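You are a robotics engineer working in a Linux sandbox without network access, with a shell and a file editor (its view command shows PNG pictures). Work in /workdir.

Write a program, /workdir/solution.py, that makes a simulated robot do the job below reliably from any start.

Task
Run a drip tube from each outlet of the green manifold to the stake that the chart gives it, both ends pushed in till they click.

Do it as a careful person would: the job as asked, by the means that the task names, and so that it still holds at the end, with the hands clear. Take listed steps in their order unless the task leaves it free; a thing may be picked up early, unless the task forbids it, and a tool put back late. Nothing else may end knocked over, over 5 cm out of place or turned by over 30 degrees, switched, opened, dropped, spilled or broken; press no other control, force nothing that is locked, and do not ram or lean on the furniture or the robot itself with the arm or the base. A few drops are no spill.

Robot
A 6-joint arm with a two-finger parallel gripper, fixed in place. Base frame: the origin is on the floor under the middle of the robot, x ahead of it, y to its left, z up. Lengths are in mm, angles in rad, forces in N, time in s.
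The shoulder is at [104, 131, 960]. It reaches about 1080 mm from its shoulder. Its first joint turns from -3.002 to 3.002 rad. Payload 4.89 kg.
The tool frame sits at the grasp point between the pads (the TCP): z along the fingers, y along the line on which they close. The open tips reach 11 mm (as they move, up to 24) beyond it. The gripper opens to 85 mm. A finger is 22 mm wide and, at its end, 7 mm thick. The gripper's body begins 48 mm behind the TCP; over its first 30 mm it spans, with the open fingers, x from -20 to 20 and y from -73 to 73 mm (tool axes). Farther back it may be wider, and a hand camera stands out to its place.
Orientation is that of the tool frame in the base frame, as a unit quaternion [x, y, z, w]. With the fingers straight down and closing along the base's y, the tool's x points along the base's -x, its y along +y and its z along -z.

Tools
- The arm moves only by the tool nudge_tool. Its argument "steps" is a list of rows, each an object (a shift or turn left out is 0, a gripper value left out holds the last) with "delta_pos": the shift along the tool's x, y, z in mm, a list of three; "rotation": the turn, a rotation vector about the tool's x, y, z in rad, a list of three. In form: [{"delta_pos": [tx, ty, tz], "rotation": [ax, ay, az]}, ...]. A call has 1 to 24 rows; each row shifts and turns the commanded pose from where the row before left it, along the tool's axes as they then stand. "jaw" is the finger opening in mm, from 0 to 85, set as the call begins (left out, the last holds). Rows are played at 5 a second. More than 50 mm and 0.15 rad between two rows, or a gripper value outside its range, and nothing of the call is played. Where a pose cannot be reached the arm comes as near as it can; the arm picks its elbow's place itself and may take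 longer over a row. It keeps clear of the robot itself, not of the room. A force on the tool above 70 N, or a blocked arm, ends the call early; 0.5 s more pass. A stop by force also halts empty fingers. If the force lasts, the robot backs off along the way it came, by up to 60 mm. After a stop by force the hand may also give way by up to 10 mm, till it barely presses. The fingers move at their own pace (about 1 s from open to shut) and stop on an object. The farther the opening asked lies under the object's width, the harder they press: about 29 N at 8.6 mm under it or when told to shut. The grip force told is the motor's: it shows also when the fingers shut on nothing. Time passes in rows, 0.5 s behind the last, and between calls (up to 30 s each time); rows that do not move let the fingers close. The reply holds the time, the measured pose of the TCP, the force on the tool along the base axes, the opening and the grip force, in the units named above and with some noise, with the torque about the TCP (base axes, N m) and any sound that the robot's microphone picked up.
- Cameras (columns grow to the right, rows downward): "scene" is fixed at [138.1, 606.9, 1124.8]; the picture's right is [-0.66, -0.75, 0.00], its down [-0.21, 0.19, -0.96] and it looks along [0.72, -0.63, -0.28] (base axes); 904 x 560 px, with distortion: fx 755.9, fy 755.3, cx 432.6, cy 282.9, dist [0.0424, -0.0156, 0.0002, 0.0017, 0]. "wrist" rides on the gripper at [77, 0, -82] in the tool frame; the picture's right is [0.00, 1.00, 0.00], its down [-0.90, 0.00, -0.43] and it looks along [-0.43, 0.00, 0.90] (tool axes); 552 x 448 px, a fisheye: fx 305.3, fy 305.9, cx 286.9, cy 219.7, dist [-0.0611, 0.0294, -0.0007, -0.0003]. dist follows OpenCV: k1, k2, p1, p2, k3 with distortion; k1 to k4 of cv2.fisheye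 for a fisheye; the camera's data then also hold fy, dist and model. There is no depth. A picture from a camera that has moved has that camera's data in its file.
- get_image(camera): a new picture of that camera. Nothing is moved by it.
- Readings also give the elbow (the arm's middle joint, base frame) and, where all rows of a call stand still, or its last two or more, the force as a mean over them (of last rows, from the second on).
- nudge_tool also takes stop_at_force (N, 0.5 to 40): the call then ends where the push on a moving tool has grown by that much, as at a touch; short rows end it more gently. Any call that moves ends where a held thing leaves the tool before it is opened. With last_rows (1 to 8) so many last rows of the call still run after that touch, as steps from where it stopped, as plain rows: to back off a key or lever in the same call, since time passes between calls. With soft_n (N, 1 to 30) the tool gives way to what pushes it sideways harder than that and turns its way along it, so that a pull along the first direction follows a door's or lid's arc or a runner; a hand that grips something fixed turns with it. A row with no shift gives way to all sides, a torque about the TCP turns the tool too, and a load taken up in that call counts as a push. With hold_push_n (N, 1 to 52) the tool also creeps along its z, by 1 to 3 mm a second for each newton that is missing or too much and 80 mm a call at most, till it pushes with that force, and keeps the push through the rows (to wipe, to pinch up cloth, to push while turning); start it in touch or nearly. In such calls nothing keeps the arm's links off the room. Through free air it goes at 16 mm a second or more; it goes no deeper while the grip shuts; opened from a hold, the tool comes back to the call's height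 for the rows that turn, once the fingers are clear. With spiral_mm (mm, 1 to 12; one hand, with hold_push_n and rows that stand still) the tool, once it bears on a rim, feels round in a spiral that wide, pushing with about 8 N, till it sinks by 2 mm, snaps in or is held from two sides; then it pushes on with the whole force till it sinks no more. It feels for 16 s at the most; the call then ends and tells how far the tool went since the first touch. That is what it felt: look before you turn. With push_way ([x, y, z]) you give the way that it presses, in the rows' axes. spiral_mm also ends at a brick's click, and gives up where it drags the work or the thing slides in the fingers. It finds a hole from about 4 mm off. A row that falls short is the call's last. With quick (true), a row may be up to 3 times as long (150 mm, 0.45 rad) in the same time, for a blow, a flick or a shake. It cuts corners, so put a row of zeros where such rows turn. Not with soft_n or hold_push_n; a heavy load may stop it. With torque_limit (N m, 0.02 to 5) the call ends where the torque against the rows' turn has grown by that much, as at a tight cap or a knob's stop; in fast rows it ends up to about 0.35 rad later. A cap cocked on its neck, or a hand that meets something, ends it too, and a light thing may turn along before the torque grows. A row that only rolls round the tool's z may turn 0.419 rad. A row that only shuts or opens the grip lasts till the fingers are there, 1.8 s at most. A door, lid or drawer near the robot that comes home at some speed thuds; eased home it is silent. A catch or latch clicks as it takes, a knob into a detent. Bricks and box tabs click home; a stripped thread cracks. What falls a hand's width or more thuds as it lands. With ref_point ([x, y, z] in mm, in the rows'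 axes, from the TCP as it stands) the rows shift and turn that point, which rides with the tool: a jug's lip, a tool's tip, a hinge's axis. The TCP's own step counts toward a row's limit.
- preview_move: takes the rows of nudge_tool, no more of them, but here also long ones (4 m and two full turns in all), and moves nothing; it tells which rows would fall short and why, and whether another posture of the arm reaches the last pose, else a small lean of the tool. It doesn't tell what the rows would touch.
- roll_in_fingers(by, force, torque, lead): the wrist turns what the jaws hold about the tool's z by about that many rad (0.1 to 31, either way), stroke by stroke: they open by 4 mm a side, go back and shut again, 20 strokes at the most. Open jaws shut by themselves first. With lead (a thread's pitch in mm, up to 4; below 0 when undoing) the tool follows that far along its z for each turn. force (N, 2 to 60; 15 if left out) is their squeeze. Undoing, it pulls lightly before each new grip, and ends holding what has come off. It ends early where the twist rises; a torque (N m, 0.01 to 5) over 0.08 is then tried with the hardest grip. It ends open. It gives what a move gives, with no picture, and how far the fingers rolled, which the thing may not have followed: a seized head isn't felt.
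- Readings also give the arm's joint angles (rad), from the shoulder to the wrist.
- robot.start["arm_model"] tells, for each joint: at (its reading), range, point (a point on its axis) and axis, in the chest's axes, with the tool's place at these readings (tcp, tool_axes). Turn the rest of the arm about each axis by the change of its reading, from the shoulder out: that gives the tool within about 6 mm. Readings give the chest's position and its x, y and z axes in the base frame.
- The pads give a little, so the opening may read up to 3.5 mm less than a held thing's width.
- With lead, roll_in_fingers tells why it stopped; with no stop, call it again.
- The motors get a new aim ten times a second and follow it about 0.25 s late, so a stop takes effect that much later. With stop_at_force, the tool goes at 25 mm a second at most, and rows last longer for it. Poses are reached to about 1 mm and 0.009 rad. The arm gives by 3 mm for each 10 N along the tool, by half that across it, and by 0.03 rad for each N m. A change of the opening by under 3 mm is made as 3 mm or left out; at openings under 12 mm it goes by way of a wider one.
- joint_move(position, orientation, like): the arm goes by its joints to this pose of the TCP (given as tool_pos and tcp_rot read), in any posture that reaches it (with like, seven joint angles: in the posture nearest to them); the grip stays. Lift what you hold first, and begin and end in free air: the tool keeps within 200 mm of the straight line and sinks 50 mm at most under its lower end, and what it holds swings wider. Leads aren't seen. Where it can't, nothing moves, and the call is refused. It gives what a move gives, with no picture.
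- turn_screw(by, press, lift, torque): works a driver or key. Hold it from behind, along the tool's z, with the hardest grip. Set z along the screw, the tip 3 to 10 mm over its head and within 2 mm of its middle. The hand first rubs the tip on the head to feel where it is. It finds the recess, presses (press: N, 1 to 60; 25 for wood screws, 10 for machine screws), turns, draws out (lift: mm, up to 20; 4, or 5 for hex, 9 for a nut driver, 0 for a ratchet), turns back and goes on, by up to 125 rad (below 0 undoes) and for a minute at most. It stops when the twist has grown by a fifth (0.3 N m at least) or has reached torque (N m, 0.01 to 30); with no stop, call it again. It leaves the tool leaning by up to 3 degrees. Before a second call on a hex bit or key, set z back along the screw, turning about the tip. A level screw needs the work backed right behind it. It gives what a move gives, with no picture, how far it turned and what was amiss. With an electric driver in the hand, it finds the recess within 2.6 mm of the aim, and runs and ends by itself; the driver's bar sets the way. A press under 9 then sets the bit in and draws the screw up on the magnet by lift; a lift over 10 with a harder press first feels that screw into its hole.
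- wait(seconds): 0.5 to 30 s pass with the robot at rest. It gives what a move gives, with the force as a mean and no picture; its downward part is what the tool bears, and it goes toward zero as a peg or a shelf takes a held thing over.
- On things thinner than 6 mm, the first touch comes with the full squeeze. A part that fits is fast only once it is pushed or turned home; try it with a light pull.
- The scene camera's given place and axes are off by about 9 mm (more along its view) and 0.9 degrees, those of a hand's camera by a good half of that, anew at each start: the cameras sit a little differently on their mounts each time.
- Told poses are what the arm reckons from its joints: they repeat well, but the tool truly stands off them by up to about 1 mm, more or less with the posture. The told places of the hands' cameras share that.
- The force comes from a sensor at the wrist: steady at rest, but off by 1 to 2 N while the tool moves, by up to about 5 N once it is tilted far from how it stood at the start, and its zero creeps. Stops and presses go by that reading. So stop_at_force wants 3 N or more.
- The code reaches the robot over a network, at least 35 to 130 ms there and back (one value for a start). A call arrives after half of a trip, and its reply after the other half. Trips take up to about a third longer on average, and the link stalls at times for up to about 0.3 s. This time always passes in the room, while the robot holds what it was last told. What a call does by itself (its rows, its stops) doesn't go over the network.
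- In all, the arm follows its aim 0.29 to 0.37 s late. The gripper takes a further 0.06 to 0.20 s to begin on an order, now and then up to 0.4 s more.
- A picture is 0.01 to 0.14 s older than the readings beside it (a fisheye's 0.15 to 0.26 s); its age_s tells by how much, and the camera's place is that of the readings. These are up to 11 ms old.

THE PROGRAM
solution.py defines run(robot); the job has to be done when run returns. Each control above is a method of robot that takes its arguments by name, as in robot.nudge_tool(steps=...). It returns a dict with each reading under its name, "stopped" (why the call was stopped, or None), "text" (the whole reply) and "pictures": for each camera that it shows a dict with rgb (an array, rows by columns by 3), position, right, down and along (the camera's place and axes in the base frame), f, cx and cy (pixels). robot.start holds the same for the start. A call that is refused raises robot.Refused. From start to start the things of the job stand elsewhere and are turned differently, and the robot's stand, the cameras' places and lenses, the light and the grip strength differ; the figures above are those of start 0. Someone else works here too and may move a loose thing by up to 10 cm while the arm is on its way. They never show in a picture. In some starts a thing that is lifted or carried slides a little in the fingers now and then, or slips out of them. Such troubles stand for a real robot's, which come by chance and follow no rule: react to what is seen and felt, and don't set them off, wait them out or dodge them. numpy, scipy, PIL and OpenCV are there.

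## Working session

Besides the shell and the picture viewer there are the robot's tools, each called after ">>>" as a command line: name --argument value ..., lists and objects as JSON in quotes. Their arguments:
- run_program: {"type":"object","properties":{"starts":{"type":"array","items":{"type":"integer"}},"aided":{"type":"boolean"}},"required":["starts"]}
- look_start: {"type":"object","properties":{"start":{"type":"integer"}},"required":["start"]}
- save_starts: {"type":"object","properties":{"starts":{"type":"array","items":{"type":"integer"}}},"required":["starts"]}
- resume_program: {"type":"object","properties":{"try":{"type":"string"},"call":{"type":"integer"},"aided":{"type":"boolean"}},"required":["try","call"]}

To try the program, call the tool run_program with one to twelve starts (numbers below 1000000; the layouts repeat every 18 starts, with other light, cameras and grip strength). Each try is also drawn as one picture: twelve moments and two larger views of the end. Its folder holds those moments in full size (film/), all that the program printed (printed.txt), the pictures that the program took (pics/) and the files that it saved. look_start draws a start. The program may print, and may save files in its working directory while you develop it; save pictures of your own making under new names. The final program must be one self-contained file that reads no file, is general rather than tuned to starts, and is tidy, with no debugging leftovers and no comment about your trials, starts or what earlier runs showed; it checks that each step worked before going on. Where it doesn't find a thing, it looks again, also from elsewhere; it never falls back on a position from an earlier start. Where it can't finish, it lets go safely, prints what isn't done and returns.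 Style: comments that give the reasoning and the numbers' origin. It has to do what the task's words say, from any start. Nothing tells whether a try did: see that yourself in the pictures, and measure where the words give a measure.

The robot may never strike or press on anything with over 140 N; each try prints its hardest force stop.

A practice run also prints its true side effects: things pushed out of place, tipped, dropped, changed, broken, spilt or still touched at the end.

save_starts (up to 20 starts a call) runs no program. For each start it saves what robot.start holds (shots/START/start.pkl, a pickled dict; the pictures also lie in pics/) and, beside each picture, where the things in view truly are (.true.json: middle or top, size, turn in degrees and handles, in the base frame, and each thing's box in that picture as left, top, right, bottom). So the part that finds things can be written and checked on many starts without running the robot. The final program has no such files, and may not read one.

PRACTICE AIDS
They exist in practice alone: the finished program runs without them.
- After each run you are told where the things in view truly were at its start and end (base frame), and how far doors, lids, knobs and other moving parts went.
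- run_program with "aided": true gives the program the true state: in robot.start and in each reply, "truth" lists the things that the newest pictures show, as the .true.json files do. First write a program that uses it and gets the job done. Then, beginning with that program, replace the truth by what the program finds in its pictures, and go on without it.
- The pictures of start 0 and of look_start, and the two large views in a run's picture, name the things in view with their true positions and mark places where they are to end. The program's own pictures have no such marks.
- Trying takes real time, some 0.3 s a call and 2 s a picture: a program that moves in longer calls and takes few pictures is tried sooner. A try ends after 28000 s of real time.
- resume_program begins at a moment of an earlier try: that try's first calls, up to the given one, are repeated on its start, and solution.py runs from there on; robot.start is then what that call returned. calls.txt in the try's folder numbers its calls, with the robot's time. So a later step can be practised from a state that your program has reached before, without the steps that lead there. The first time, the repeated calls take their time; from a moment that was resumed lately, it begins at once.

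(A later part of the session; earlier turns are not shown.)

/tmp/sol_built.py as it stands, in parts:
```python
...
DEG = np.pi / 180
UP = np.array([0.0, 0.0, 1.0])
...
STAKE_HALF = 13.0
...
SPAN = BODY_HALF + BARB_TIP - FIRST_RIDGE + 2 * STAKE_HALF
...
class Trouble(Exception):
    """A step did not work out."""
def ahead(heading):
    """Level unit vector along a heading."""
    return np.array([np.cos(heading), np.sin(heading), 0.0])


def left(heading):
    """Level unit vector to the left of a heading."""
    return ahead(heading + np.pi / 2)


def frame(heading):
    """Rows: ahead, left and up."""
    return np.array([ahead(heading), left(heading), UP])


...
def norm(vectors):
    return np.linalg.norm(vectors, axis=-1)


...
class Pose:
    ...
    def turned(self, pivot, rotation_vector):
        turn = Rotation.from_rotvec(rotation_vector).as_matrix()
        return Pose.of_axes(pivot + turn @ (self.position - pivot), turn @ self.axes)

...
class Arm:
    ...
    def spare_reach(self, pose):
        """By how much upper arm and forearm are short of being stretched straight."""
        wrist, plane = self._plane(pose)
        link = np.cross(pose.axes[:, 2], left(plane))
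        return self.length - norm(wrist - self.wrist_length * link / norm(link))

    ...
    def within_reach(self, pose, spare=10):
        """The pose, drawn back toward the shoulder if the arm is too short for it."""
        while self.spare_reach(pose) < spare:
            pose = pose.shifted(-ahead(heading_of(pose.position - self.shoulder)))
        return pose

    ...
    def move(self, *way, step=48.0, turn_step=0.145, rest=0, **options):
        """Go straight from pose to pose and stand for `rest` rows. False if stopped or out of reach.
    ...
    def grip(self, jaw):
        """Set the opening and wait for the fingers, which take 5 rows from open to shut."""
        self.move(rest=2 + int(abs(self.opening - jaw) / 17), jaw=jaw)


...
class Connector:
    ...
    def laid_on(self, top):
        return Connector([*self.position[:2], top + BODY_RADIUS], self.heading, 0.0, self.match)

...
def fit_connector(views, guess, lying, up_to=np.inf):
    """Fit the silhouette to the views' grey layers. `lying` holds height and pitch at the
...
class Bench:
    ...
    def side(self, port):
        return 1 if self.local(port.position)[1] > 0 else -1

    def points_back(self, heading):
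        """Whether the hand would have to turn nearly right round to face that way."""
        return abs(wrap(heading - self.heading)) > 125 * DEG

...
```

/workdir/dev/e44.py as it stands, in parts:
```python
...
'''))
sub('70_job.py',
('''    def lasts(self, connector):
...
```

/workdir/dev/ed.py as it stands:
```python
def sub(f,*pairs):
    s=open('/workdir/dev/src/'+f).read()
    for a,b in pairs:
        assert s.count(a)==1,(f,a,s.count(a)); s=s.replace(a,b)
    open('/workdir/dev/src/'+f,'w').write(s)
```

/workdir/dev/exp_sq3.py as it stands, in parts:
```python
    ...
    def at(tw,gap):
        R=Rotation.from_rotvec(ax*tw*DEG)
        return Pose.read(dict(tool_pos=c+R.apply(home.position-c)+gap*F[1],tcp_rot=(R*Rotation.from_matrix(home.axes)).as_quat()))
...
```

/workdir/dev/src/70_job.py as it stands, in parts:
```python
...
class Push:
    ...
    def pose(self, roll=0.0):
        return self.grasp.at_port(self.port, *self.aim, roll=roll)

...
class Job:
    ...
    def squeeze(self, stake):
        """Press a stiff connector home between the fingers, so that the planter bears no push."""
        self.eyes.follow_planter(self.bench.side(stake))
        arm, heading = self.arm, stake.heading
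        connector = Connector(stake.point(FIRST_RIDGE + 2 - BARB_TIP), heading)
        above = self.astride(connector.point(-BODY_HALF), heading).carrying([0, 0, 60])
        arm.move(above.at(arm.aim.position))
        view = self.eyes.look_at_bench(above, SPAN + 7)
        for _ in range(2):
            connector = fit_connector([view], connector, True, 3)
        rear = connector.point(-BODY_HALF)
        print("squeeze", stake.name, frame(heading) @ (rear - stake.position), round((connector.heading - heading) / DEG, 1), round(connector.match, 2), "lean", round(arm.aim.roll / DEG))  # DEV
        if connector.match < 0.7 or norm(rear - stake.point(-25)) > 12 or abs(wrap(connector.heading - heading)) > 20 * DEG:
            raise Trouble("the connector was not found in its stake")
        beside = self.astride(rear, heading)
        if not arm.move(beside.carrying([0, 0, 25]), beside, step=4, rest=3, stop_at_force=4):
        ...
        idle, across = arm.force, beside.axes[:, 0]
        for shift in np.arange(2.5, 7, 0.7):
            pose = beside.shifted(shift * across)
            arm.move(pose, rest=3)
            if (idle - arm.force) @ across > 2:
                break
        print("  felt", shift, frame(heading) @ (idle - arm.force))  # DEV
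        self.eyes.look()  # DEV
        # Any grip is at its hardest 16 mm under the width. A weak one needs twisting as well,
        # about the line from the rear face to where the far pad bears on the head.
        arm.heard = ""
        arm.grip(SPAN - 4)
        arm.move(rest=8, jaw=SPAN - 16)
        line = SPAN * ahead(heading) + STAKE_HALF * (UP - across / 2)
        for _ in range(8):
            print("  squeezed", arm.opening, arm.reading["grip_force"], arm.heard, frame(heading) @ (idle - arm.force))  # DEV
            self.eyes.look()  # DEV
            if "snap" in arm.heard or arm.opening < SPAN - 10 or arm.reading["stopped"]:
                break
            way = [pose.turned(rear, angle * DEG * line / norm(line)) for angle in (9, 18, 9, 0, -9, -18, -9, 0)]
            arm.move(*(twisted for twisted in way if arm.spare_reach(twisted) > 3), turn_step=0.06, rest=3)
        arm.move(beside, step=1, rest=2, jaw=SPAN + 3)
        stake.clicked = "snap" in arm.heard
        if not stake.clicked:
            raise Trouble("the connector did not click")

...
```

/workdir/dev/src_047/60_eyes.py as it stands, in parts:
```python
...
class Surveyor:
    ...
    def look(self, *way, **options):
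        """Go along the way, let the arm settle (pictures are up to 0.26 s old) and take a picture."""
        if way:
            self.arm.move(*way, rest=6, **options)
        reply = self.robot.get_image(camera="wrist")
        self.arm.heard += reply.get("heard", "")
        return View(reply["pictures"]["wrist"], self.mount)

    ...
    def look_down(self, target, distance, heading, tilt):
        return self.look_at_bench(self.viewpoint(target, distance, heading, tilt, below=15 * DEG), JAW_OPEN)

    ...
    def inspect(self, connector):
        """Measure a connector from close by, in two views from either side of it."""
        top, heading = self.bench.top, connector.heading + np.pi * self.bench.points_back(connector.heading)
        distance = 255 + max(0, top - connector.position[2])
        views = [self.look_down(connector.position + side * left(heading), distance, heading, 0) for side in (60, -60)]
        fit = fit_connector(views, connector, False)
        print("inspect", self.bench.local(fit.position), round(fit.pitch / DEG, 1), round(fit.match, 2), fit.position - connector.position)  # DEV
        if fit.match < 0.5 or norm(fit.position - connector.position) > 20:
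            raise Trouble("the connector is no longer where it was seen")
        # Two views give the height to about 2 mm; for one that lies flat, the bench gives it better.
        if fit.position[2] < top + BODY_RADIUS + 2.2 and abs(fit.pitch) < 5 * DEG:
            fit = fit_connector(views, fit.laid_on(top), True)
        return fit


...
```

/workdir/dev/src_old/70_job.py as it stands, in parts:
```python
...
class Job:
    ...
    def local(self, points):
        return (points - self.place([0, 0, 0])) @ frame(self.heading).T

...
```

View /tmp/o.png

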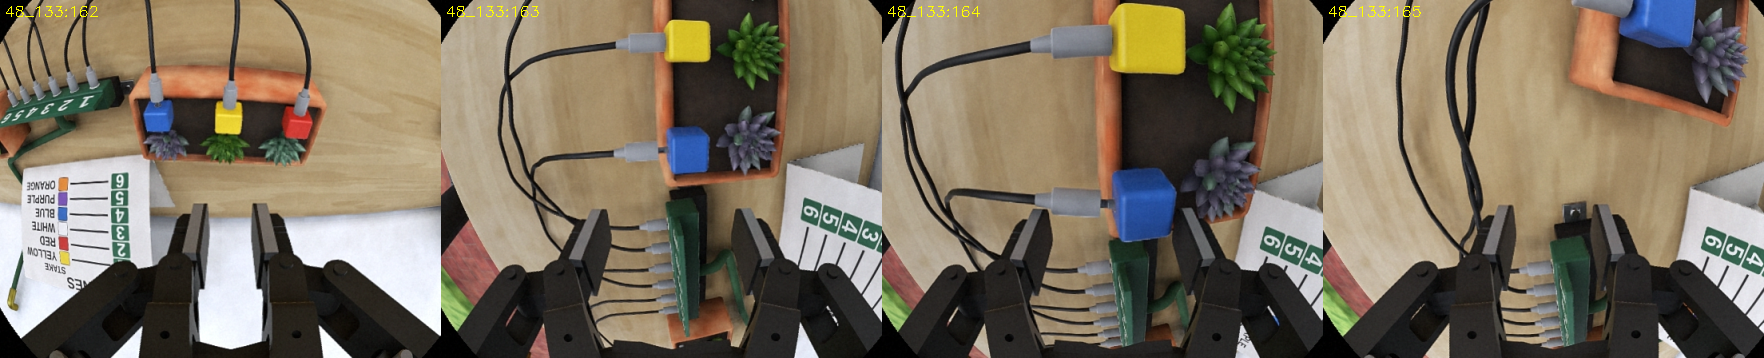

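```bash
cd /workdir/dev; python3 - <<'E'
from ed import sub
sub('70_job.py',
("""        arm.move(above.at(arm.aim.position))
""","""        arm.move(arm.within_reach(above.at(arm.aim.position)))
"""),
("""        # Any grip is at its hardest 16 mm under the width. A weak one needs twisting as well,
        # about the line from the rear face to where the far pad bears on the head.
        arm.heard = ""
        arm.grip(SPAN - 4)
        arm.move(rest=8, jaw=SPAN - 16)
        line = SPAN * ahead(heading) + STAKE_HALF * (UP - across / 2)
        for _ in range(8):
            print("  squeezed", arm.opening, arm.reading["grip_force"], arm.heard, frame(heading) @ (idle - arm.force))  # DEV
            self.eyes.look()  # DEV
            if "snap" in arm.heard or arm.opening < SPAN - 10 or arm.reading["stopped"]:
                break
            way = [pose.turned(rear, angle * DEG * line / norm(line)) for angle in (9, 18, 9, 0, -9, -18, -9, 0)]
            arm.move(*(twisted for twisted in way if arm.spare_reach(twisted) > 3), turn_step=0.06, rest=3)
""","""        # A barb that sticks is twisted about the line from the rear face to where the far pad bears.
        line = SPAN * ahead(heading) + STAKE_HALF * (UP - across / 2)
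        twists = [pose.turned(rear, angle * DEG * line / norm(line)) for angle in (9, 18, 9, 0, -9, -18, -9, 0)]
        # The grip tightens in steps until one after the click, so that it is no harder than need be if a
        # finger slips off. It is at its hardest 16 mm under the width; a seated connector reads 6 under.
        arm.heard = ""
        for under in np.minimum(4 + 3.2 * np.arange(11), 16.8):
            clicked = "snap" in arm.heard
            steady = arm.move(rest=4, jaw=SPAN - under)
            print("  squeezed", round(under), arm.opening, arm.reading["grip_force"], arm.heard, frame(heading) @ (idle - arm.force))  # DEV
            if clicked or not steady or arm.opening < SPAN - 9:
                break
            if "snap" not in arm.heard and arm.reading["grip_force"] > 12:
                arm.move(*(twist for twist in twists if arm.spare_reach(twist) > 3), turn_step=0.06, rest=3)
                print("  twisted", arm.opening, arm.reading["grip_force"], arm.heard, frame(heading) @ (idle - arm.force))  # DEV
        self.eyes.look()  # DEV
"""))
sub('60_eyes.py',
('''        """Measure a connector from close by, in two views from either side of it."""
        top, heading = self.bench.top, connector.heading + np.pi * self.bench.points_back(connector.heading)
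        distance = 255 + max(0, top - connector.position[2])
        views = [self.look_down(connector.position + side * left(heading), distance, heading, 0) for side in (60, -60)]
        fit = fit_connector(views, connector, False)
        print("inspect", self.bench.local(fit.position), round(fit.pitch / DEG, 1), round(fit.match, 2), fit.position - connector.position)  # DEV
        if fit.match < 0.5 or norm(fit.position - connector.position) > 20:
            raise Trouble("the connector is no longer where it was seen")
''','''        """Measure a connector from close by, in two views from either side of it. In plain view it matches
        by over 0.8; if it doesn't, a stake may hide it, and two more are taken from the bench's open side."""
        bench, top = self.bench, self.bench.top
        distance = 255 + max(0, top - connector.position[2])
        found = {}
        for heading, tilt in ((connector.heading + np.pi * bench.points_back(connector.heading), 0), (bench.heading, 12 * DEG)):
            views = [self.look_down(connector.position + side * left(heading), distance, heading, tilt) for side in (60, -60)]
            fit = fit_connector(views, connector, False)
            print("inspect", self.bench.local(fit.position), round(fit.pitch / DEG, 1), round(fit.match, 2), fit.position - connector.position)  # DEV
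            if fit.match > 0.5 and norm(fit.position - connector.position) < 20:
                found[fit] = views
                if fit.match > 0.8:
                    break
        if not found:
            raise Trouble("the connector is no longer where it was seen")
        fit = max(found, key=lambda c: c.match)
'''),
("""            fit = fit_connector(views, fit.laid_on(top), True)
        return fit
""","""            fit = fit_connector(found[fit], fit.laid_on(top), True)
        return fit
"""))
E
cat state.py; cat build.py; cat exp_sq3.py; cat rec.py; cat brief.py
```

```text
# state.py RUN CALL exp.py : replay RUN's own program up to CALL, embed the job's state, build solution.py with exp.py
import sys,types,pickle,base64,zlib,io,contextlib,os,numpy as np
from replay import *
from build import source
def job_at(run,call):
    cache=f'/tmp/state_{run}_{call}.pkl'
    if os.path.exists(cache): return open(cache,'rb').read()
    m=types.ModuleType('sol'); sys.modules['sol']=m
    exec(compile(open(rundir(run)+'/solution.py').read(),'old','exec'),m.__dict__)
    try:
        with contextlib.redirect_stdout(io.StringIO()): m.run(Replay(run,call))
    except End: pass
    j=m.robot_job[-1]
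    d=dict(job={k:v for k,v in j.__dict__.items() if k not in('arm','eyes','snapshot')},aim=j.arm.aim,mount=j.eyes.mount)
    b=pickle.dumps(d); open(cache,'wb').write(b); return b
if __name__=='__main__':
    b=base64.b64encode(zlib.compress(job_at(sys.argv[1],int(sys.argv[2])))).decode()
    pre=f'''
def restore(robot):
    import pickle,base64,zlib,io
    class U(pickle.Unpickler):
        def find_class(s,m,n): return globals()[n] if m=='sol' else super().find_class(m,n)
    d=U(io.BytesIO(zlib.decompress(base64.b64decode("{b}")))).load()
    job=Job(robot); job.__dict__.update(d['job']); job.arm.aim=d['aim']; job.eyes.mount=d['mount']; job.eyes.bench=job.bench
    robot_job.append(job)
    return job
'''
    open('/workdir/dev/_exp.py','w').write(pre+open(sys.argv[3]).read())
    s=source('_exp.py'); compile(s,'s','exec'); open('/workdir/solution.py','w').write(s); print(len(s))
import sys,glob,re
def source(extra=None,final=False):
    s=''.join(open(f).read() for f in sorted(glob.glob('/workdir/dev/src/*.py')))
    if final: return ''.join(l for l in s.splitlines(True) if not l.rstrip().endswith('# DEV')).rstrip()+'\n'
    if extra: s+=open(f'/workdir/dev/{extra}').read()
    return s+open('/workdir/dev/rec.py').read()
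if __name__=='__main__':
    a=sys.argv[1] if len(sys.argv)>1 else None
    s=source(final=True) if a=='final' else source(a)
    compile(s,'solution.py','exec'); open('/workdir/solution.py','w').write(s)
def run(robot):
    job=restore(robot); arm,eyes=job.arm,job.eyes
    home=arm.aim; h=home.heading-np.pi/2; F=frame(h)
    c=home.point([14.7,SPAN/2,16.3])
    ax=np.array([53,7,12.])@F; ax/=norm(ax)
    def at(tw,gap):
        R=Rotation.from_rotvec(ax*tw*DEG)
        return Pose.read(dict(tool_pos=c+R.apply(home.position-c)+gap*F[1],tcp_rot=(R*Rotation.from_matrix(home.axes)).as_quat()))
    def show(t): print(t,arm.opening,arm.reading['grip_force'],F@arm.force,F@arm.reading['wrist_torque'],arm.heard)
    def force(f):
        o=min(arm.opening,53.2); arm.grip(o-1); arm.grip(o-f/5); show('set')
    arm.move(rest=4); idle=arm.force; gap=0
    while gap>-6:
        gap-=.5; arm.move(at(0,gap),rest=4); f=F@(arm.force-idle); print(gap,F@(arm.pose.position-home.position),f)
        if f[1]>2.5: break
    eyes.look(); force(26); eyes.look()
    for i,w in enumerate((15,20,20,20,25,25,25,25)):
        if 'snap' in arm.heard or arm.opening<47: break
        for k in (1,-1):
            arm.move(at(w*k/2,gap),at(w*k,gap),turn_step=.06,rest=2); show(w*k)
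            arm.move(at(w*k/2,gap),at(0,gap),turn_step=.06,rest=1)
        eyes.look(); force(26)
    eyes.look()

# ---- development wrapper
robot_job = []
_run = run
def run(robot):
    import pickle, builtins, traceback
    if getattr(robot, '__dict__', {}).get('replay'): return _run(robot)
    log = []; out = open('out.txt', 'w'); now=[0,0]
    def strip(r): return {k: (v if k != 'pictures' else {c: {a: b for a, b in p.items() if a != 'rgb'} for c, p in v.items()}) for k, v in r.items()}
    class R:
        start = robot.start; Refused = robot.Refused
        def __getattr__(s, name):
            def f(**k):
                r = getattr(robot, name)(**k); log.append((name, k, strip(r)))
                now[0]=r.get('time',now[0]); now[1]+=name=='get_image' and k['camera']=='wrist'
                return r
            return f
    def p(*a, **k): builtins.print(f'[c{len(log)} p{now[1]} {now[0]:.0f}s]', *a, file=out, flush=True)
    globals()['print'] = p
    np.set_printoptions(precision=2, suppress=True, linewidth=200, legacy='1.25')
    try: _run(R())
    except Exception: out.write(traceback.format_exc()); builtins.print('EXCEPTION')
    finally:
        pickle.dump((strip(robot.start), log), open('log.pkl', 'wb')); out.close()
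import sys,re
from replay import rundir
import glob
for r in [x for a in sys.argv[1:] for x in ([a] if '_' in a else [a+'_'+d.split('start')[1] for d in sorted(glob.glob(f'/workdir/runs/{int(a):03d}_*'))])]:
    print('==',r); out=[]; last={}
    for l in open(rundir(r)+'/out.txt'):
        if '] ' not in l: print(l,end=''); continue
        h,t=l.strip().split('] ',1); h=' '.join(h[1:].split()[:2]); w=t.split()[0]; t=re.sub(' +',' ',t); last[w]=t
        if w=='pushed': out.append(('o' if 'outlet' in t else 's')+re.search(r'\d',t)[0]+('' if 'snap' in t else '?'))
        elif w=='squeeze': out.append('Q'+re.search(r'\d',t)[0])
        elif w in('draw','rake'): out.append('<'+t[:22].replace('[','').replace('.','')+'>')
        elif w=='squeezed': out[-1]+='!' if 'snap' in t else '.'
        elif 'into the open first' in t: pass
        elif w in('Setback','Stopped:','Not','All','The','XX'):
            k=last.get('A') or last.get('B') or ''
            print(' '.join(out),'|',h,t.replace('Setback on the line from outlet','SB')[:70],'|',k[:50],'|',last.get('take','')[5:60]); out=[]
        elif w=='map': last={}
        elif w=='PLANTER': out.append('P')
```

```bash
cd /workdir/dev; sed -i "s/elif w=='squeezed': out\[-1\]+='!' if 'snap' in t else '.'/elif w=='squeezed': out[-1]+='!' if 'snap' in t else '.'\n        elif w=='twisted': out[-1]+='~'/" brief.py; python3 build.py && cp -r src src_049
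```

```text
(no output)
```

>>> run_program --starts '[133,131,149,151,154,155,158,160]'

```text
start 133: the program ran to its end; ended at 2234 s after 887 calls; force stops 0; side effects: none; picture: runs/049_start133/film.png
truly, at the start (base frame, mm): drip tube middle [613.0, 24.0, 737.0]; tube connector middle [643.0, 248.0, 740.0], turned 152.0 degrees; tube connector middle [673.0, -187.0, 740.0], turned -147.0 degrees; drip tube middle [686.0, 195.0, 737.0]; tube connector middle [618.0, 399.0, 740.0], turned -140.0 degrees; tube connector middle [656.0, -27.0, 740.0], turned 158.0 degrees; drip tube middle [754.0, 81.0, 737.0]; tube connector middle [731.0, 311.0, 740.0], turned 114.0 degrees; tube connector middle [777.0, -149.0, 740.0], turned 122.0 degrees; drip tube middle [750.0, 214.0, 740.0]; tube connector middle [661.0, 424.0, 740.0], turned 13.0 degrees; tube connector middle [796.0, -6.0, 740.0], turned -163.0 degrees; drip tube middle [840.0, 0.0, 737.0]; tube connector middle [845.0, 230.0, 740.0], turned 113.0 degrees; tube connector middle [808.0, -227.0, 740.0], turned 1.0 degrees; drip tube middle [828.0, 196.0, 737.0]
truly, at the end (base frame, mm): drip tube middle [763.0, 327.0, 777.0]; tube connector middle [872.0, 227.0, 773.0], turned 60.0 degrees; tube connector middle [872.0, 411.0, 835.0], turned 119.0 degrees; drip tube middle [782.0, 342.0, 791.0]; tube connector middle [873.0, 191.0, 773.0], turned 72.0 degrees; tube connector middle [879.0, 482.0, 835.0], turned -100.0 degrees; drip tube middle [770.0, 235.0, 770.0]; tube connector middle [875.0, 119.0, 773.0], turned 82.0 degrees; tube connector middle [867.0, 339.0, 835.0], turned 177.0 degrees; drip tube middle [772.0, -71.0, 787.0]; tube connector middle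 [878.0, 47.0, 773.0], turned -85.0 degrees; tube connector middle [876.0, -193.0, 835.0], turned -89.0 degrees; drip tube middle [766.0, -28.0, 778.0]; tube connector middle [877.0, 83.0, 773.0], turned -85.0 degrees; tube connector middle [870.0, -121.0, 835.0], turned -87.0 degrees; drip tube middle [766.0, 42.0, 769.0]

start 131: the program ran to its end; ended at 2324 s after 904 calls; force stops 0; side effects: none; picture: runs/049_start131/film.png
truly, at the start (base frame, mm): drip tube middle [711.0, 42.0, 743.0]; tube connector middle [746.0, 269.0, 746.0], turned 15.0 degrees; tube connector middle [654.0, -182.0, 747.0], turned 146.0 degrees; drip tube middle [842.0, 227.0, 746.0]; tube connector middle [793.0, 452.0, 747.0], turned 14.0 degrees; tube connector middle [845.0, 6.0, 747.0], turned 161.0 degrees; drip tube middle [688.0, 34.0, 746.0]; tube connector middle [762.0, 235.0, 747.0], turned -67.0 degrees; tube connector middle [682.0, -188.0, 747.0], turned -141.0 degrees; drip tube middle [783.0, 120.0, 743.0]; tube connector middle [744.0, 340.0, 746.0], turned -162.0 degrees; tube connector middle [751.0, -105.0, 746.0], turned -5.0 degrees; drip tube middle [848.0, 57.0, 747.0]; tube connector middle [933.0, 269.0, 747.0], turned -53.0 degrees; tube connector middle [820.0, -168.0, 747.0], turned -179.0 degrees; drip tube middle [839.0, 114.0, 745.0]
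truly, at the end (base frame, mm): drip tube middle [769.0, -87.0, 785.0]; tube connector middle [894.0, 12.0, 780.0], turned -87.0 degrees; tube connector middle [855.0, -206.0, 842.0], turned -98.0 degrees; drip tube middle [834.0, 274.0, 790.0]; tube connector middle [903.0, 119.0, 780.0], turned -95.0 degrees; tube connector middle [951.0, 405.0, 842.0], turned -90.0 degrees; drip tube middle [828.0, 163.0, 783.0]; tube connector middle [897.0, 47.0, 780.0], turned -95.0 degrees; tube connector middle [951.0, 261.0, 842.0], turned -89.0 degrees; drip tube middle [821.0, 255.0, 778.0]; tube connector middle [906.0, 155.0, 780.0], turned -88.0 degrees; tube connector middle [951.0, 333.0, 842.0], turned -98.0 degrees; drip tube middle [768.0, -140.0, 800.0]; tube connector middle [890.0, -24.0, 780.0], turned 86.0 degrees; tube connector middle [850.0, -278.0, 842.0], turned 85.0 degrees; drip tube middle [778.0, -21.0, 776.0]

start 149: the program ran to its end; ended at 3827 s after 1534 calls; force stops 0; side effects: none; picture: runs/049_start149/film.png
truly, at the start (base frame, mm): drip tube middle [711.0, 43.0, 743.0]; tube connector middle [719.0, 269.0, 746.0], turned -175.0 degrees; tube connector middle [662.0, -182.0, 747.0], turned 155.0 degrees; drip tube middle [842.0, 226.0, 745.0]; tube connector middle [782.0, 448.0, 747.0], turned 20.0 degrees; tube connector middle [860.0, 4.0, 747.0], turned 167.0 degrees; drip tube middle [684.0, 36.0, 746.0]; tube connector middle [761.0, 232.0, 747.0], turned -64.0 degrees; tube connector middle [696.0, -178.0, 747.0], turned -132.0 degrees; drip tube middle [783.0, 120.0, 743.0]; tube connector middle [742.0, 338.0, 746.0], turned 166.0 degrees; tube connector middle [746.0, -104.0, 746.0],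 turned 146.0 degrees; drip tube middle [854.0, 53.0, 745.0]; tube connector middle [941.0, 264.0, 746.0], turned -30.0 degrees; tube connector middle [821.0, -172.0, 747.0], turned 179.0 degrees; drip tube middle [847.0, 112.0, 745.0]
truly, at the end (base frame, mm): drip tube middle [831.0, 277.0, 784.0]; tube connector middle [905.0, 155.0, 780.0], turned 71.0 degrees; tube connector middle [966.0, 350.0, 842.0], turned -105.0 degrees; drip tube middle [751.0, 255.0, 754.0]; tube connector middle [902.0, 119.0, 780.0], turned -93.0 degrees; tube connector middle [706.0, 467.0, 747.0], turned -8.0 degrees; drip tube middle [782.0, -25.0, 775.0]; tube connector middle [900.0, 83.0, 780.0], turned -91.0 degrees; tube connector middle [859.0, -135.0, 842.0], turned -98.0 degrees; drip tube middle [829.0, 180.0, 779.0]; tube connector middle [896.0, 48.0, 780.0], turned 75.0 degrees; tube connector middle [956.0, 278.0, 842.0], turned -110.0 degrees; drip tube middle [768.0, -143.0, 798.0]; tube connector middle [890.0, -24.0, 780.0], turned 86.0 degrees; tube connector middle [851.0, -279.0, 842.0], turned 87.0 degrees; drip tube middle [769.0, -91.0, 784.0]

start 151: the program ran to its end; ended at 2244 s after 874 calls; force stops 0; side effects: none; picture: runs/049_start151/film.png
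truly, at the start (base frame, mm): drip tube middle [614.0, 24.0, 737.0]; tube connector middle [643.0, 248.0, 740.0], turned 150.0 degrees; tube connector middle [671.0, -189.0, 740.0], turned -149.0 degrees; drip tube middle [686.0, 195.0, 737.0]; tube connector middle [618.0, 399.0, 740.0], turned -140.0 degrees; tube connector middle [656.0, -28.0, 740.0], turned 158.0 degrees; drip tube middle [754.0, 81.0, 737.0]; tube connector middle [731.0, 311.0, 740.0], turned 98.0 degrees; tube connector middle [777.0, -149.0, 740.0], turned 130.0 degrees; drip tube middle [747.0, 216.0, 739.0]; tube connector middle [658.0, 426.0, 740.0], turned 21.0 degrees; tube connector middle [798.0, -4.0, 740.0], turned -160.0 degrees; drip tube middle [840.0, -1.0, 737.0]; tube connector middle [845.0, 230.0, 740.0], turned 61.0 degrees; tube connector middle [808.0, -228.0, 740.0], turned -3.0 degrees; drip tube middle [828.0, 196.0, 737.0]
truly, at the end (base frame, mm): drip tube middle [762.0, 324.0, 778.0]; tube connector middle [873.0, 227.0, 773.0], turned 61.0 degrees; tube connector middle [871.0, 409.0, 835.0], turned 104.0 degrees; drip tube middle [779.0, 340.0, 790.0]; tube connector middle [873.0, 191.0, 773.0], turned 80.0 degrees; tube connector middle [874.0, 480.0, 835.0], turned -102.0 degrees; drip tube middle [770.0, 232.0, 771.0]; tube connector middle [875.0, 119.0, 773.0], turned 72.0 degrees; tube connector middle [868.0, 337.0, 835.0], turned 93.0 degrees; drip tube middle [771.0, -71.0, 787.0]; tube connector middle [878.0, 47.0, 773.0], turned -85.0 degrees; tube connector middle [875.0, -193.0, 835.0], turned -89.0 degrees; drip tube middle [765.0, -28.0, 778.0]; tube connector middle [876.0, 83.0, 773.0], turned -84.0 degrees; tube connector middle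 [870.0, -121.0, 835.0], turned -88.0 degrees; drip tube middle [766.0, 41.0, 769.0]

start 154: the program ran to its end; ended at 3173 s after 1247 calls; force stops 0; side effects: none; picture: runs/049_start154/film.png
truly, at the start (base frame, mm): drip tube middle [599.0, -52.0, 747.0]; tube connector middle [552.0, 167.0, 749.0], turned -155.0 degrees; tube connector middle [563.0, -274.0, 749.0], turned -20.0 degrees; drip tube middle [587.0, 126.0, 747.0]; tube connector middle [647.0, 349.0, 749.0], turned -17.0 degrees; tube connector middle [529.0, -94.0, 749.0], turned 175.0 degrees; drip tube middle [639.0, -12.0, 747.0]; tube connector middle [696.0, 202.0, 749.0], turned -2.0 degrees; tube connector middle [510.0, -192.0, 749.0], turned 143.0 degrees; drip tube middle [707.0, 162.0, 746.0]; tube connector middle [767.0, 379.0, 749.0], turned -26.0 degrees; tube connector middle [672.0, -64.0, 749.0], turned 174.0 degrees; drip tube middle [708.0, -16.0, 745.0]; tube connector middle [751.0, 210.0, 749.0], turned 12.0 degrees; tube connector middle [694.0, -246.0, 749.0], turned 27.0 degrees; drip tube middle [762.0, 32.0, 746.0]
truly, at the end (base frame, mm): drip tube middle [680.0, -159.0, 795.0]; tube connector middle [783.0, -34.0, 782.0], turned -89.0 degrees; tube connector middle [781.0, -288.0, 844.0], turned -90.0 degrees; drip tube middle [683.0, 267.0, 798.0]; tube connector middle [790.0, 146.0, 782.0], turned -90.0 degrees; tube connector middle [771.0, 328.0, 844.0], turned 108.0 degrees; drip tube middle [678.0, -108.0, 784.0]; tube connector middle [785.0, 2.0, 782.0], turned -91.0 degrees; tube connector middle [777.0, -217.0, 844.0], turned -87.0 degrees; drip tube middle [688.0, 253.0, 799.0]; tube connector middle [788.0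, 111.0, 782.0], turned -92.0 degrees; tube connector middle [778.0, 399.0, 844.0], turned 98.0 degrees; drip tube middle [679.0, -41.0, 778.0]; tube connector middle [787.0, 74.0, 782.0], turned 83.0 degrees; tube connector middle [773.0, -145.0, 844.0], turned 114.0 degrees; drip tube middle [674.0, 146.0, 779.0]

start 155: the program ran to its end; ended at 2764 s after 1038 calls; force stops 0; side effects: none; picture: runs/049_start155/film.png
truly, at the start (base frame, mm): drip tube middle [660.0, 102.0, 736.0]; tube connector middle [643.0, 332.0, 739.0], turned 178.0 degrees; tube connector middle [654.0, -128.0, 739.0], turned 26.0 degrees; drip tube middle [699.0, 99.0, 736.0]; tube connector middle [713.0, 329.0, 739.0], turned 78.0 degrees; tube connector middle [696.0, -132.0, 739.0], turned 170.0 degrees; drip tube middle [726.0, -49.0, 736.0]; tube connector middle [731.0, 181.0, 739.0], turned -11.0 degrees; tube connector middle [742.0, -279.0, 739.0], turned -177.0 degrees; drip tube middle [771.0, 101.0, 738.0]; tube connector middle [833.0, 323.0, 740.0], turned -112.0 degrees; tube connector middle [736.0, -122.0, 739.0], turned 18.0 degrees; drip tube middle [828.0, 38.0, 736.0]; tube connector middle [805.0, 268.0, 739.0], turned 49.0 degrees; tube connector middle [855.0, -191.0, 739.0], turned 117.0 degrees; drip tube middle [832.0, 153.0, 737.0]
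truly, at the end (base frame, mm): drip tube middle [757.0, 256.0, 782.0]; tube connector middle [886.0, 175.0, 773.0], turned 86.0 degrees; tube connector middle [853.0, 348.0, 834.0], turned 96.0 degrees; drip tube middle [781.0, -14.0, 768.0]; tube connector middle [889.0, 103.0, 773.0], turned 6.0 degrees; tube connector middle [876.0, -107.0, 834.0], turned -102.0 degrees; drip tube middle [783.0, -85.0, 777.0]; tube connector middle [892.0, 32.0, 773.0], turned -62.0 degrees; tube connector middle [887.0, -178.0, 834.0], turned -87.0 degrees; drip tube middle [790.0, -130.0, 788.0]; tube connector middle [894.0, -4.0, 773.0], turned 81.0 degrees; tube connector middle [896.0, -250.0, 834.0], turned -90.0 degrees; drip tube middle [771.0, 168.0, 768.0]; tube connector middle [891.0, 68.0, 773.0], turned 88.0 degrees; tube connector middle [856.0, 276.0, 834.0], turned 97.0 degrees; drip tube middle [773.0, 272.0, 786.0]

start 158: the program ran to its end; ended at 2121 s after 857 calls; force stops 0; side effects: none; picture: runs/049_start158/film.png
truly, at the start (base frame, mm): drip tube middle [676.0, -58.0, 734.0]; tube connector middle [664.0, 163.0, 737.0], turned 21.0 degrees; tube connector middle [611.0, -276.0, 737.0], turned 156.0 degrees; drip tube middle [730.0, -3.0, 734.0]; tube connector middle [740.0, 227.0, 737.0], turned 35.0 degrees; tube connector middle [689.0, -230.0, 737.0], turned 160.0 degrees; drip tube middle [745.0, -222.0, 735.0]; tube connector middle [761.0, 9.0, 737.0], turned -42.0 degrees; tube connector middle [728.0, -452.0, 737.0], turned 171.0 degrees; drip tube middle [783.0, -56.0, 735.0]; tube connector middle [808.0, 173.0, 737.0], turned 167.0 degrees; tube connector middle [775.0, -287.0, 737.0], turned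 1.0 degrees; drip tube middle [756.0, -121.0, 734.0]; tube connector middle [826.0, 97.0, 737.0], turned 32.0 degrees; tube connector middle [702.0, -342.0, 737.0], turned 164.0 degrees; drip tube middle [838.0, -70.0, 734.0]
truly, at the end (base frame, mm): drip tube middle [798.0, 90.0, 784.0]; tube connector middle [893.0, -50.0, 770.0], turned -90.0 degrees; tube connector middle [900.0, 225.0, 833.0], turned 97.0 degrees; drip tube middle [750.0, -294.0, 785.0]; tube connector middle [881.0, -193.0, 770.0], turned -79.0 degrees; tube connector middle [828.0, -430.0, 832.0], turned -101.0 degrees; drip tube middle [794.0, -7.0, 767.0]; tube connector middle [888.0, -122.0, 770.0], turned 11.0 degrees; tube connector middle [907.0, 82.0, 832.0], turned 100.0 degrees; drip tube middle [754.0, -247.0, 776.0]; tube connector middle [885.0, -157.0, 770.0], turned 83.0 degrees; tube connector middle [840.0, -359.0, 832.0], turned 91.0 degrees; drip tube middle [767.0, -182.0, 767.0]; tube connector middle [891.0, -86.0, 770.0], turned -62.0 degrees; tube connector middle [852.0, -288.0, 832.0], turned -111.0 degrees; drip tube middle [789.0, 78.0, 775.0]

start 160: the program ran to its end; ended at 2267 s after 908 calls; force stops 0; side effects: none; picture: runs/049_start160/film.png
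truly, at the start (base frame, mm): drip tube middle [568.0, 40.0, 735.0]; tube connector middle [554.0, 269.0, 738.0], turned -177.0 degrees; tube connector middle [545.0, -189.0, 738.0], turned 159.0 degrees; drip tube middle [615.0, 67.0, 735.0]; tube connector middle [613.0, 297.0, 738.0], turned 86.0 degrees; tube connector middle [613.0, -163.0, 738.0], turned 177.0 degrees; drip tube middle [702.0, -45.0, 735.0]; tube connector middle [704.0, 186.0, 738.0], turned 178.0 degrees; tube connector middle [698.0, -276.0, 738.0], turned 21.0 degrees; drip tube middle [745.0, 192.0, 735.0]; tube connector middle [753.0, 423.0, 738.0], turned 27.0 degrees; tube connector middle [736.0, -39.0, 738.0], turned 53.0 degrees; drip tube middle [755.0, -64.0, 735.0]; tube connector middle [800.0, 163.0, 738.0], turned 28.0 degrees; tube connector middle [713.0, -291.0, 738.0], turned 71.0 degrees; drip tube middle [767.0, 121.0, 737.0]
truly, at the end (base frame, mm): drip tube middle [725.0, 234.0, 783.0]; tube connector middle [810.0, 86.0, 772.0], turned 75.0 degrees; tube connector middle [834.0, 367.0, 834.0], turned 100.0 degrees; drip tube middle [696.0, -181.0, 788.0]; tube connector middle [806.0, -58.0, 772.0], turned -17.0 degrees; tube connector middle [795.0, -306.0, 834.0], turned -90.0 degrees; drip tube middle [697.0, -61.0, 767.0]; tube connector middle [809.0, 50.0, 772.0], turned 42.0 degrees; tube connector middle [788.0, -163.0, 834.0], turned -97.0 degrees; drip tube middle [692.0, -133.0, 777.0]; tube connector middle [808.0, -22.0, 772.0], turned -64.0 degrees; tube connector middle [791.0, -235.0, 834.0], turned -92.0 degrees; drip tube middle [723.0, 125.0, 769.0]; tube connector middle [809.0, 14.0, 772.0], turned -85.0 degrees; tube connector middle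 [842.0, 223.0, 833.0], turned 103.0 degrees; drip tube middle [716.0, 224.0, 775.0]
```

```bash
cd /workdir/dev; python3 brief.py 49; grep -h "squeezed\|twisted" ../runs/049_start{133,131,151}/out.txt | cut -c1-110 | head -50
```

```text
== 49_131
o3 s3 o5 s5 o6 s6 o4 <draw 0 0 -209 285 6> | c531 p105 SB 4: the hand was stopped on its way down. | B (array([-210., 285., 6.]), 82) [ 8.15 36.09 43.6 | 
<draw 14 35 -214 250> s4 o1 s1 o2 s2? P Q2.~!! | c904 p181 All lines are run, and every end has clicked. |  | 
== 49_133
o3 s3 <draw 0 0 -38 93 6]> o5 s5 o6 s6 o4 s4? P o1 P s1 P o2 P s2 P Q4.~.~! | c887 p170 All lines are run, and every end has clicked. |  | 
== 49_149
o3 s3 o5 s5? P <draw 40 99 -16 201 > P o6 P s6? P o4 P s4 P o1 P s1? P P o2 P P s2? P P Q5.!! Q6.!! Q1.~!! Q2.~.~. | c1001 p185 SB 2: the connector did not click. |  | 
P | c1015 p191 The tube has come out of the stake of line 2. |  | 
s2? P Q2.~.~. | c1109 p207 SB 2: the connector did not click. |  | 
P | c1123 p213 The tube has come out of the stake of line 2. |  | 
s2? P Q2.~... | c1201 p229 SB 2: the connector did not click. |  | 
P | c1215 p235 The tube has come out of the stake of line 2. |  | 
s2? P | c1286 p247 The tube has come out of the stake of line 2. |  | 
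s2? P Q2.~... | c1358 p263 SB 2: the connector did not click. |  | 
P | c1372 p269 The tube has come out of the stake of line 2. |  | 
s2? P | c1426 p281 The tube has come out of the stake of line 2. |  | 
 | c1438 p284 SB 2: the connector sits badly in the fingers. | B (array([-28., 372., 6.]), 17) [8.49] | False 12.9 [ 1.55 0. -1.57] tilt 30 roll 0 collar -23.0
 | c1465 p292 SB 2: the connector sits badly in the fingers. | B (array([-190., 384., 6.]), 63) [ 11.25 1630.63] | False 12.9 [-0.56 0. -1.13] tilt 29 roll 0 collar -22.7
 | c1492 p300 SB 2: the connector sits badly in the fingers. | B (array([-237., 381., 6.]), 76) [10.92] | False 12.9 [-0.3 0. -1.25] tilt 29 roll 0 collar -23.0
 | c1519 p308 SB 2: the connector sits badly in the fingers. | B (array([-191., 385., 6.]), 65) [10.12] | False 12.9 [ 1.04 0. -1.69] tilt 29 roll 0 collar -21.5
 | c1534 p313 Not done: no tube has clicked into the stake of line 2. |  | 
== 49_151
o3 s3 <draw 0 0 -38 92 6]> o5 s5 o6 s6 o4 s4? P o1 P s1 P o2 P s2 P Q4.!! | c874 p170 All lines are run, and every end has clicked. |  | 
== 49_154
<rake 10 -32 135 3]> <draw 0 0 -51 322 6> | c85 p36 SB 3: the fingers did not get hold of one thing alone. | A [-51. 322. 6.] [-121. -122. 6.] 230 0 wait 3 [3, | True 0.0 [0.48 0. 9.17] tilt 14 roll -20 collar None
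<draw 0 0 -72 203 6> | c109 p44 SB 3: the fingers did not get hold of one thing alone. | A [-72. 202. 6.] [ -42. -244. 6.] 232 96 wait 3 [3 | True 0.0 [ 0.14 0. 10.66] tilt 14 roll -15 collar -19.7
o3 s3? P <draw 0 0 -57 324 6> | c301 p82 SB 5: the fingers did not get hold of one thing alone. | A [-57. 323. 6.] [-121. -122. 6.] 206 0 wait 2 [2, | True 0.0 [ 0.99 0. 10.22] tilt 14 roll -15 collar -19.5
P <draw 0 0 -73 203 6> | c325 p90 SB 5: the hand was stopped on its way down. | A [-73. 202. 6.] [ -41. -244. 6.] 207 100 wait 2 [ | 
P P o5 P s5? P <draw 1 0 -73 203 6> | c505 p130 SB 6: the hand was stopped on its way down. | A [-73. 202. 6.] [ -41. -244. 6.] 182 96 wait 1 [1 | 
P P o6 P s6 P <draw 0 0 -73 203 6> | c709 p171 SB 4: the fingers did not get hold of one thing alone. | A [-73. 202. 6.] [ -41. -245. 6.] 157 100 wait 0 [ | True 0.0 [1. 0. 9.84] tilt 14 roll -15 collar None
P <draw 24 51 -70 153 > P o4 P s4 P o1 P s1 P <draw 0 0 -67 323 6> P o2 P s2 P Q3.~!! Q5.~!! | c1247 p277 All lines are run, and every end has clicked. |  | 
== 49_155
o3 s3 o5 s5 <draw 5 0 -52 237 6> o6 s6 o4 <draw 13 0 -228 314 > | c548 p115 SB 4: the hand was stopped on its way down. | B (array([-222., 315., 6.]), 86) [ 2.29 32.95 41.6 | 
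<draw 134 0 -228 314> | c571 p124 SB 4: the hand was stopped on its way down. | B (array([-222., 316., 6.]), 86) [ 2.01 32.53 42.2 | 
<draw 341 0 -223 313> | c594 p133 SB 4: the hand was stopped on its way down. | B (array([-221., 316., 6.]), 87) [ 2.25 32.81 42.3 | 
<rake 10 -234 283 10> <draw 33 83 -241 241> s4 o1 s1 <draw 0 0 -271 319 6> o2 s2 | c1038 p226 All lines are run, and every end has clicked. |  | 
== 49_158
o3 s3 o5 s5 o6 s6 o4 s4 <draw 0 0 -50 258 6> | c566 p109 SB 1: the tube is caught. | A [-50. 258. 6.] [ -76. -199. 6.] 155 0 wait 0 [0, | True 11.6 [-0.09 0. 6.88] tilt 4 roll -20 collar -19.25
<draw 78 67 -50 191 > o1 s1 o2 s2 | c857 p164 All lines are run, and every end has clicked. |  | 
== 49_160
o3 s3 o5 s5 o6 s6 <draw 0 0 -22 129 6> | c427 p88 SB 4: the fingers did not get hold of one thing alone. | A [-23. 129. 6.] [-100. -323. 6.] 152 0 wait 0 [0, | True 0.0 [0.52 0. 9.59] tilt 4 roll -20 collar -20.0
<rake 10 -26 94 6] > <draw 0 0 -78 141 6> o4 s4 <draw 0 0 -34 305 6> o1 s1 o2 s2 | c908 p181 All lines are run, and every end has clicked. |  | 
[c867 p164 2185s]   squeezed 4 55.2 20.5  [-1.62 -0.12 -2.02]
[c869 p164 2193s]   twisted 54.0 15.1  [ 0.66 -2.95  3.07]
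[c870 p164 2199s]   squeezed 7 52.5 21.5  [1.28 1.12 0.86]
[c872 p164 2208s]   twisted 48.7 6.7 snap [-1.03 -0.25  1.25]
[c873 p164 2214s]   squeezed 10 48.3 19.5 snap [-1.18 -1.47  0.  ]
[c887 p175 2289s]   squeezed 4 52.8 22.1  [-1.09  3.13 -0.92]
[c888 p175 2294s]   twisted 51.7 11.0  [-1.98  4.02 -0.4 ]
[c889 p175 2296s]   squeezed 7 50.0 22.2 snap [-3.89  3.48 -1.2 ]
[c890 p175 2302s]   squeezed 10 49.2 41.7 snap [-4.47  3.72 -2.01]
[c858 p164 2214s]   squeezed 4 51.7 4.2  [ 6.41  4.76 -0.74]
[c859 p164 2215s]   squeezed 7 49.8 10.3 snap [ 5.46  5.03 -0.83]
[c860 p164 2222s]   squeezed 10 48.6 19.8 snap [ 6.01  5.38 -2.37]
```

```bash
cd /workdir/dev; awk -F'[c ]' '$2>=800' ../runs/049_start149/out.txt | grep "squeez\|twisted\|felt\|pushed\|take\|lean\|come out" | cut -c1-150 | head -90
```

```text
[c826 p149 2144s] pushed outlet 2 snap 11.3 slid 0.75 [11.28 -0.35  1.37] [ 0.46 -0.58  5.14]
[c841 p155 2174s] open? the stake of line 1 1.07
[c841 p155 2174s] open? the stake of line 4 1.01
[c843 p156 2179s] open? the stake of line 3 1.02
[c843 p156 2179s] open? the stake of line 5 1.05
[c843 p156 2179s] open? the stake of line 6 1.08
[c854 p159 2202s] take False 12.9 [ 0.46  0.   -1.05] tilt 20 roll 0 collar -22.75
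[c855 p159 2204s] lean 16
[c860 p161 2214s] before the stake of line 2 -0.5 [0.07 0.11 0.  ]
[c910 p162 2362s] pushed the stake of line 2  11.7 slid -1.25 [11.24  2.79 -1.29] [ 2.7  -2.05  0.91]
[c925 p168 2390s] open? the stake of line 1 1.09
[c925 p168 2390s] open? the stake of line 2 1.11
[c925 p168 2390s] open? the stake of line 4 1.09
[c927 p169 2394s] open? the stake of line 3 1.0
[c927 p169 2394s] open? the stake of line 5 1.07
[c927 p169 2394s] open? the stake of line 6 1.05
[c932 p171 2403s] squeeze the stake of line 5 [-25.92   1.77   0.  ] -0.8 0.97 lean -8
[c937 p171 2414s]   felt 4.6000000000000005 [ 1.   -3.11 -1.15]
[c939 p172 2415s]   squeezed 4 51.3 3.5  [ 5.74 -4.11 -1.03]
[c940 p172 2417s]   squeezed 7 49.5 10.7 snap [ 5.78 -3.81 -1.71]
[c941 p172 2423s]   squeezed 10 48.9 25.7 snap [ 4.67 -4.01 -2.62]
[c950 p175 2440s] squeeze the stake of line 6 [-28.38   2.09   0.  ] -2.6 0.98 lean -8
[c954 p175 2450s]   felt 3.9000000000000004 [ 1.54 -2.23  0.4 ]
[c956 p176 2451s]   squeezed 4 51.3 5.2  [ 5.24 -2.76  0.1 ]
[c957 p176 2453s]   squeezed 7 49.2 9.6 snap [ 4.13 -2.76 -0.36]
[c958 p176 2459s]   squeezed 10 48.3 20.3 snap [ 1.79 -2.88 -0.53]
[c967 p179 2475s] squeeze the stake of line 1 [-28.45   0.11   0.  ] -0.5 0.97 lean 15
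[c973 p179 2488s]   felt 5.300000000000001 [-0.4   2.71 -0.88]
[c975 p180 2489s]   squeezed 4 52.5 12.8  [ 1.75  3.37 -1.08]
[c976 p180 2494s]   twisted 51.6 7.8  [-0.89  4.87  1.39]
[c977 p180 2496s]   squeezed 7 50.1 11.7 snap [-3.    4.14  0.98]
[c978 p180 2502s]   squeezed 10 49.5 26.1 snap [-4.78  4.85  0.08]
[c987 p183 2520s] squeeze the stake of line 2 [-29.89   0.25   0.  ] 0.3 0.97 lean 23
[c993 p183 2532s]   felt 5.300000000000001 [1.57 2.34 0.12]
[c995 p184 2534s]   squeezed 4 54.0 16.2  [1.72 2.77 0.77]
[c996 p184 2539s]   twisted 53.1 13.7  [-2.68  2.36  0.77]
[c997 p184 2545s]   squeezed 7 52.8 28.1  [-1.57  4.01  0.36]
[c998 p184 2551s]   twisted 48.0 3.0  [-3.5   1.49 -0.48]
[c999 p184 2552s]   squeezed 10 44.7 4.8  [-6.5   0.63 -2.44]
[c1015 p191 2584s] open? the stake of line 1 1.04
[c1015 p191 2584s] open? the stake of line 2 -0.3
[c1015 p191 2584s] The tube has come out of the stake of line 2.
[c1015 p191 2584s] open? the stake of line 4 1.08
[c1026 p194 2605s] take False 12.9 [ 0.82  0.   -2.68] tilt 21 roll 0 collar -22.25
[c1027 p194 2607s] lean 16
[c1032 p196 2617s] before the stake of line 2 0.0 [-0.43  0.04  0.  ]
[c1075 p197 2743s] pushed the stake of line 2  12.4 slid 0.25 [11.64  0.32 -0.83] [ 3.02 -1.29 -0.29]
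[c1090 p203 2772s] open? the stake of line 1 1.04
[c1090 p203 2772s] open? the stake of line 2 1.03
[c1090 p203 2772s] open? the stake of line 4 1.09
[c1095 p205 2781s] squeeze the stake of line 2 [-30.77  -0.89   0.  ] 0.2 0.97 lean 26
[c1101 p205 2793s]   felt 5.300000000000001 [-0.49  2.42 -0.59]
[c1103 p206 2795s]   squeezed 4 54.0 20.2  [0.15 2.43 0.94]
[c1104 p206 2800s]   twisted 53.1 15.0  [ 0.12  2.49 -0.91]
[c1105 p206 2806s]   squeezed 7 52.8 30.5  [-4.61  1.54 -1.57]
[c1106 p206 2811s]   twisted 47.7 3.7  [-4.17  1.03 -1.68]
[c1107 p206 2812s]   squeezed 10 44.4 5.1  [-6.82 -0.36 -3.26]
[c1123 p213 2845s] open? the stake of line 1 1.02
[c1123 p213 2845s] open? the stake of line 2 -0.3
[c1123 p213 2845s] The tube has come out of the stake of line 2.
[c1123 p213 2845s] open? the stake of line 4 1.03
[c1134 p216 2865s] take False 12.9 [ 1.01  0.   -1.46] tilt 22 roll 0 collar -23.5
[c1135 p216 2868s] lean 16
[c1140 p218 2878s] before the stake of line 2 1.25 [-0.85 -0.09  0.  ]
[c1165 p219 2979s] pushed the stake of line 2  11.0 slid 0.5 [ 9.52  2.55 -0.19] [ 3.03 -1.4  -0.44]
[c1180 p225 3008s] open? the stake of line 1 1.17
[c1180 p225 3008s] open? the stake of line 2 1.13
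[c1180 p225 3008s] open? the stake of line 4 1.03
[c1185 p227 3017s] squeeze the stake of line 2 [-32.66  -0.39   0.  ] 0.3 0.97 lean 26
[c1193 p227 3032s]   felt 6.700000000000001 [-0.51  0.8   0.43]
[c1195 p228 3038s]   squeezed 4 55.2 26.4  [-2.35 -0.39 -1.53]
[c1196 p228 3043s]   twisted 51.3 5.4  [-6.77  3.59 -1.84]
[c1197 p228 3045s]   squeezed 7 48.0 6.0  [-6.98  2.68 -2.85]
[c1198 p228 3046s]   squeezed 10 45.3 5.7  [-7.95  2.12 -4.84]
[c1199 p228 3048s]   squeezed 14 41.1 5.7  [-7.58  2.4  -6.66]
[c1215 p235 3079s] open? the stake of line 1 1.09
[c1215 p235 3079s] open? the stake of line 2 -0.3
[c1215 p235 3079s] The tube has come out of the stake of line 2.
[c1215 p235 3079s] open? the stake of line 4 1.0
[c1226 p238 3099s] take False 12.9 [ 0.79 -0.   -1.08] tilt 24 roll 0 collar -23.75
[c1227 p238 3101s] lean 16
[c1232 p240 3112s] before the stake of line 2 1.0 [-0.64  0.07  0.  ]
[c1271 p241 3227s] pushed the stake of line 2  9.2 slid 0.0 [ 7.47  2.36 -2.24] [ 1.38 -0.66  0.35]
[c1286 p247 3255s] open? the stake of line 1 1.06
[c1286 p247 3255s] open? the stake of line 2 -0.31
[c1286 p247 3255s] The tube has come out of the stake of line 2.
[c1286 p247 3255s] open? the stake of line 4 1.01
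[c1297 p250 3276s] take False 12.9 [ 1.23  0.   -2.57] tilt 26 roll 0 collar -24.5
[c1298 p250 3278s] lean 16
[c1303 p252 3288s] before the stake of line 2 0.0 [0.7  0.12 0.  ]
```

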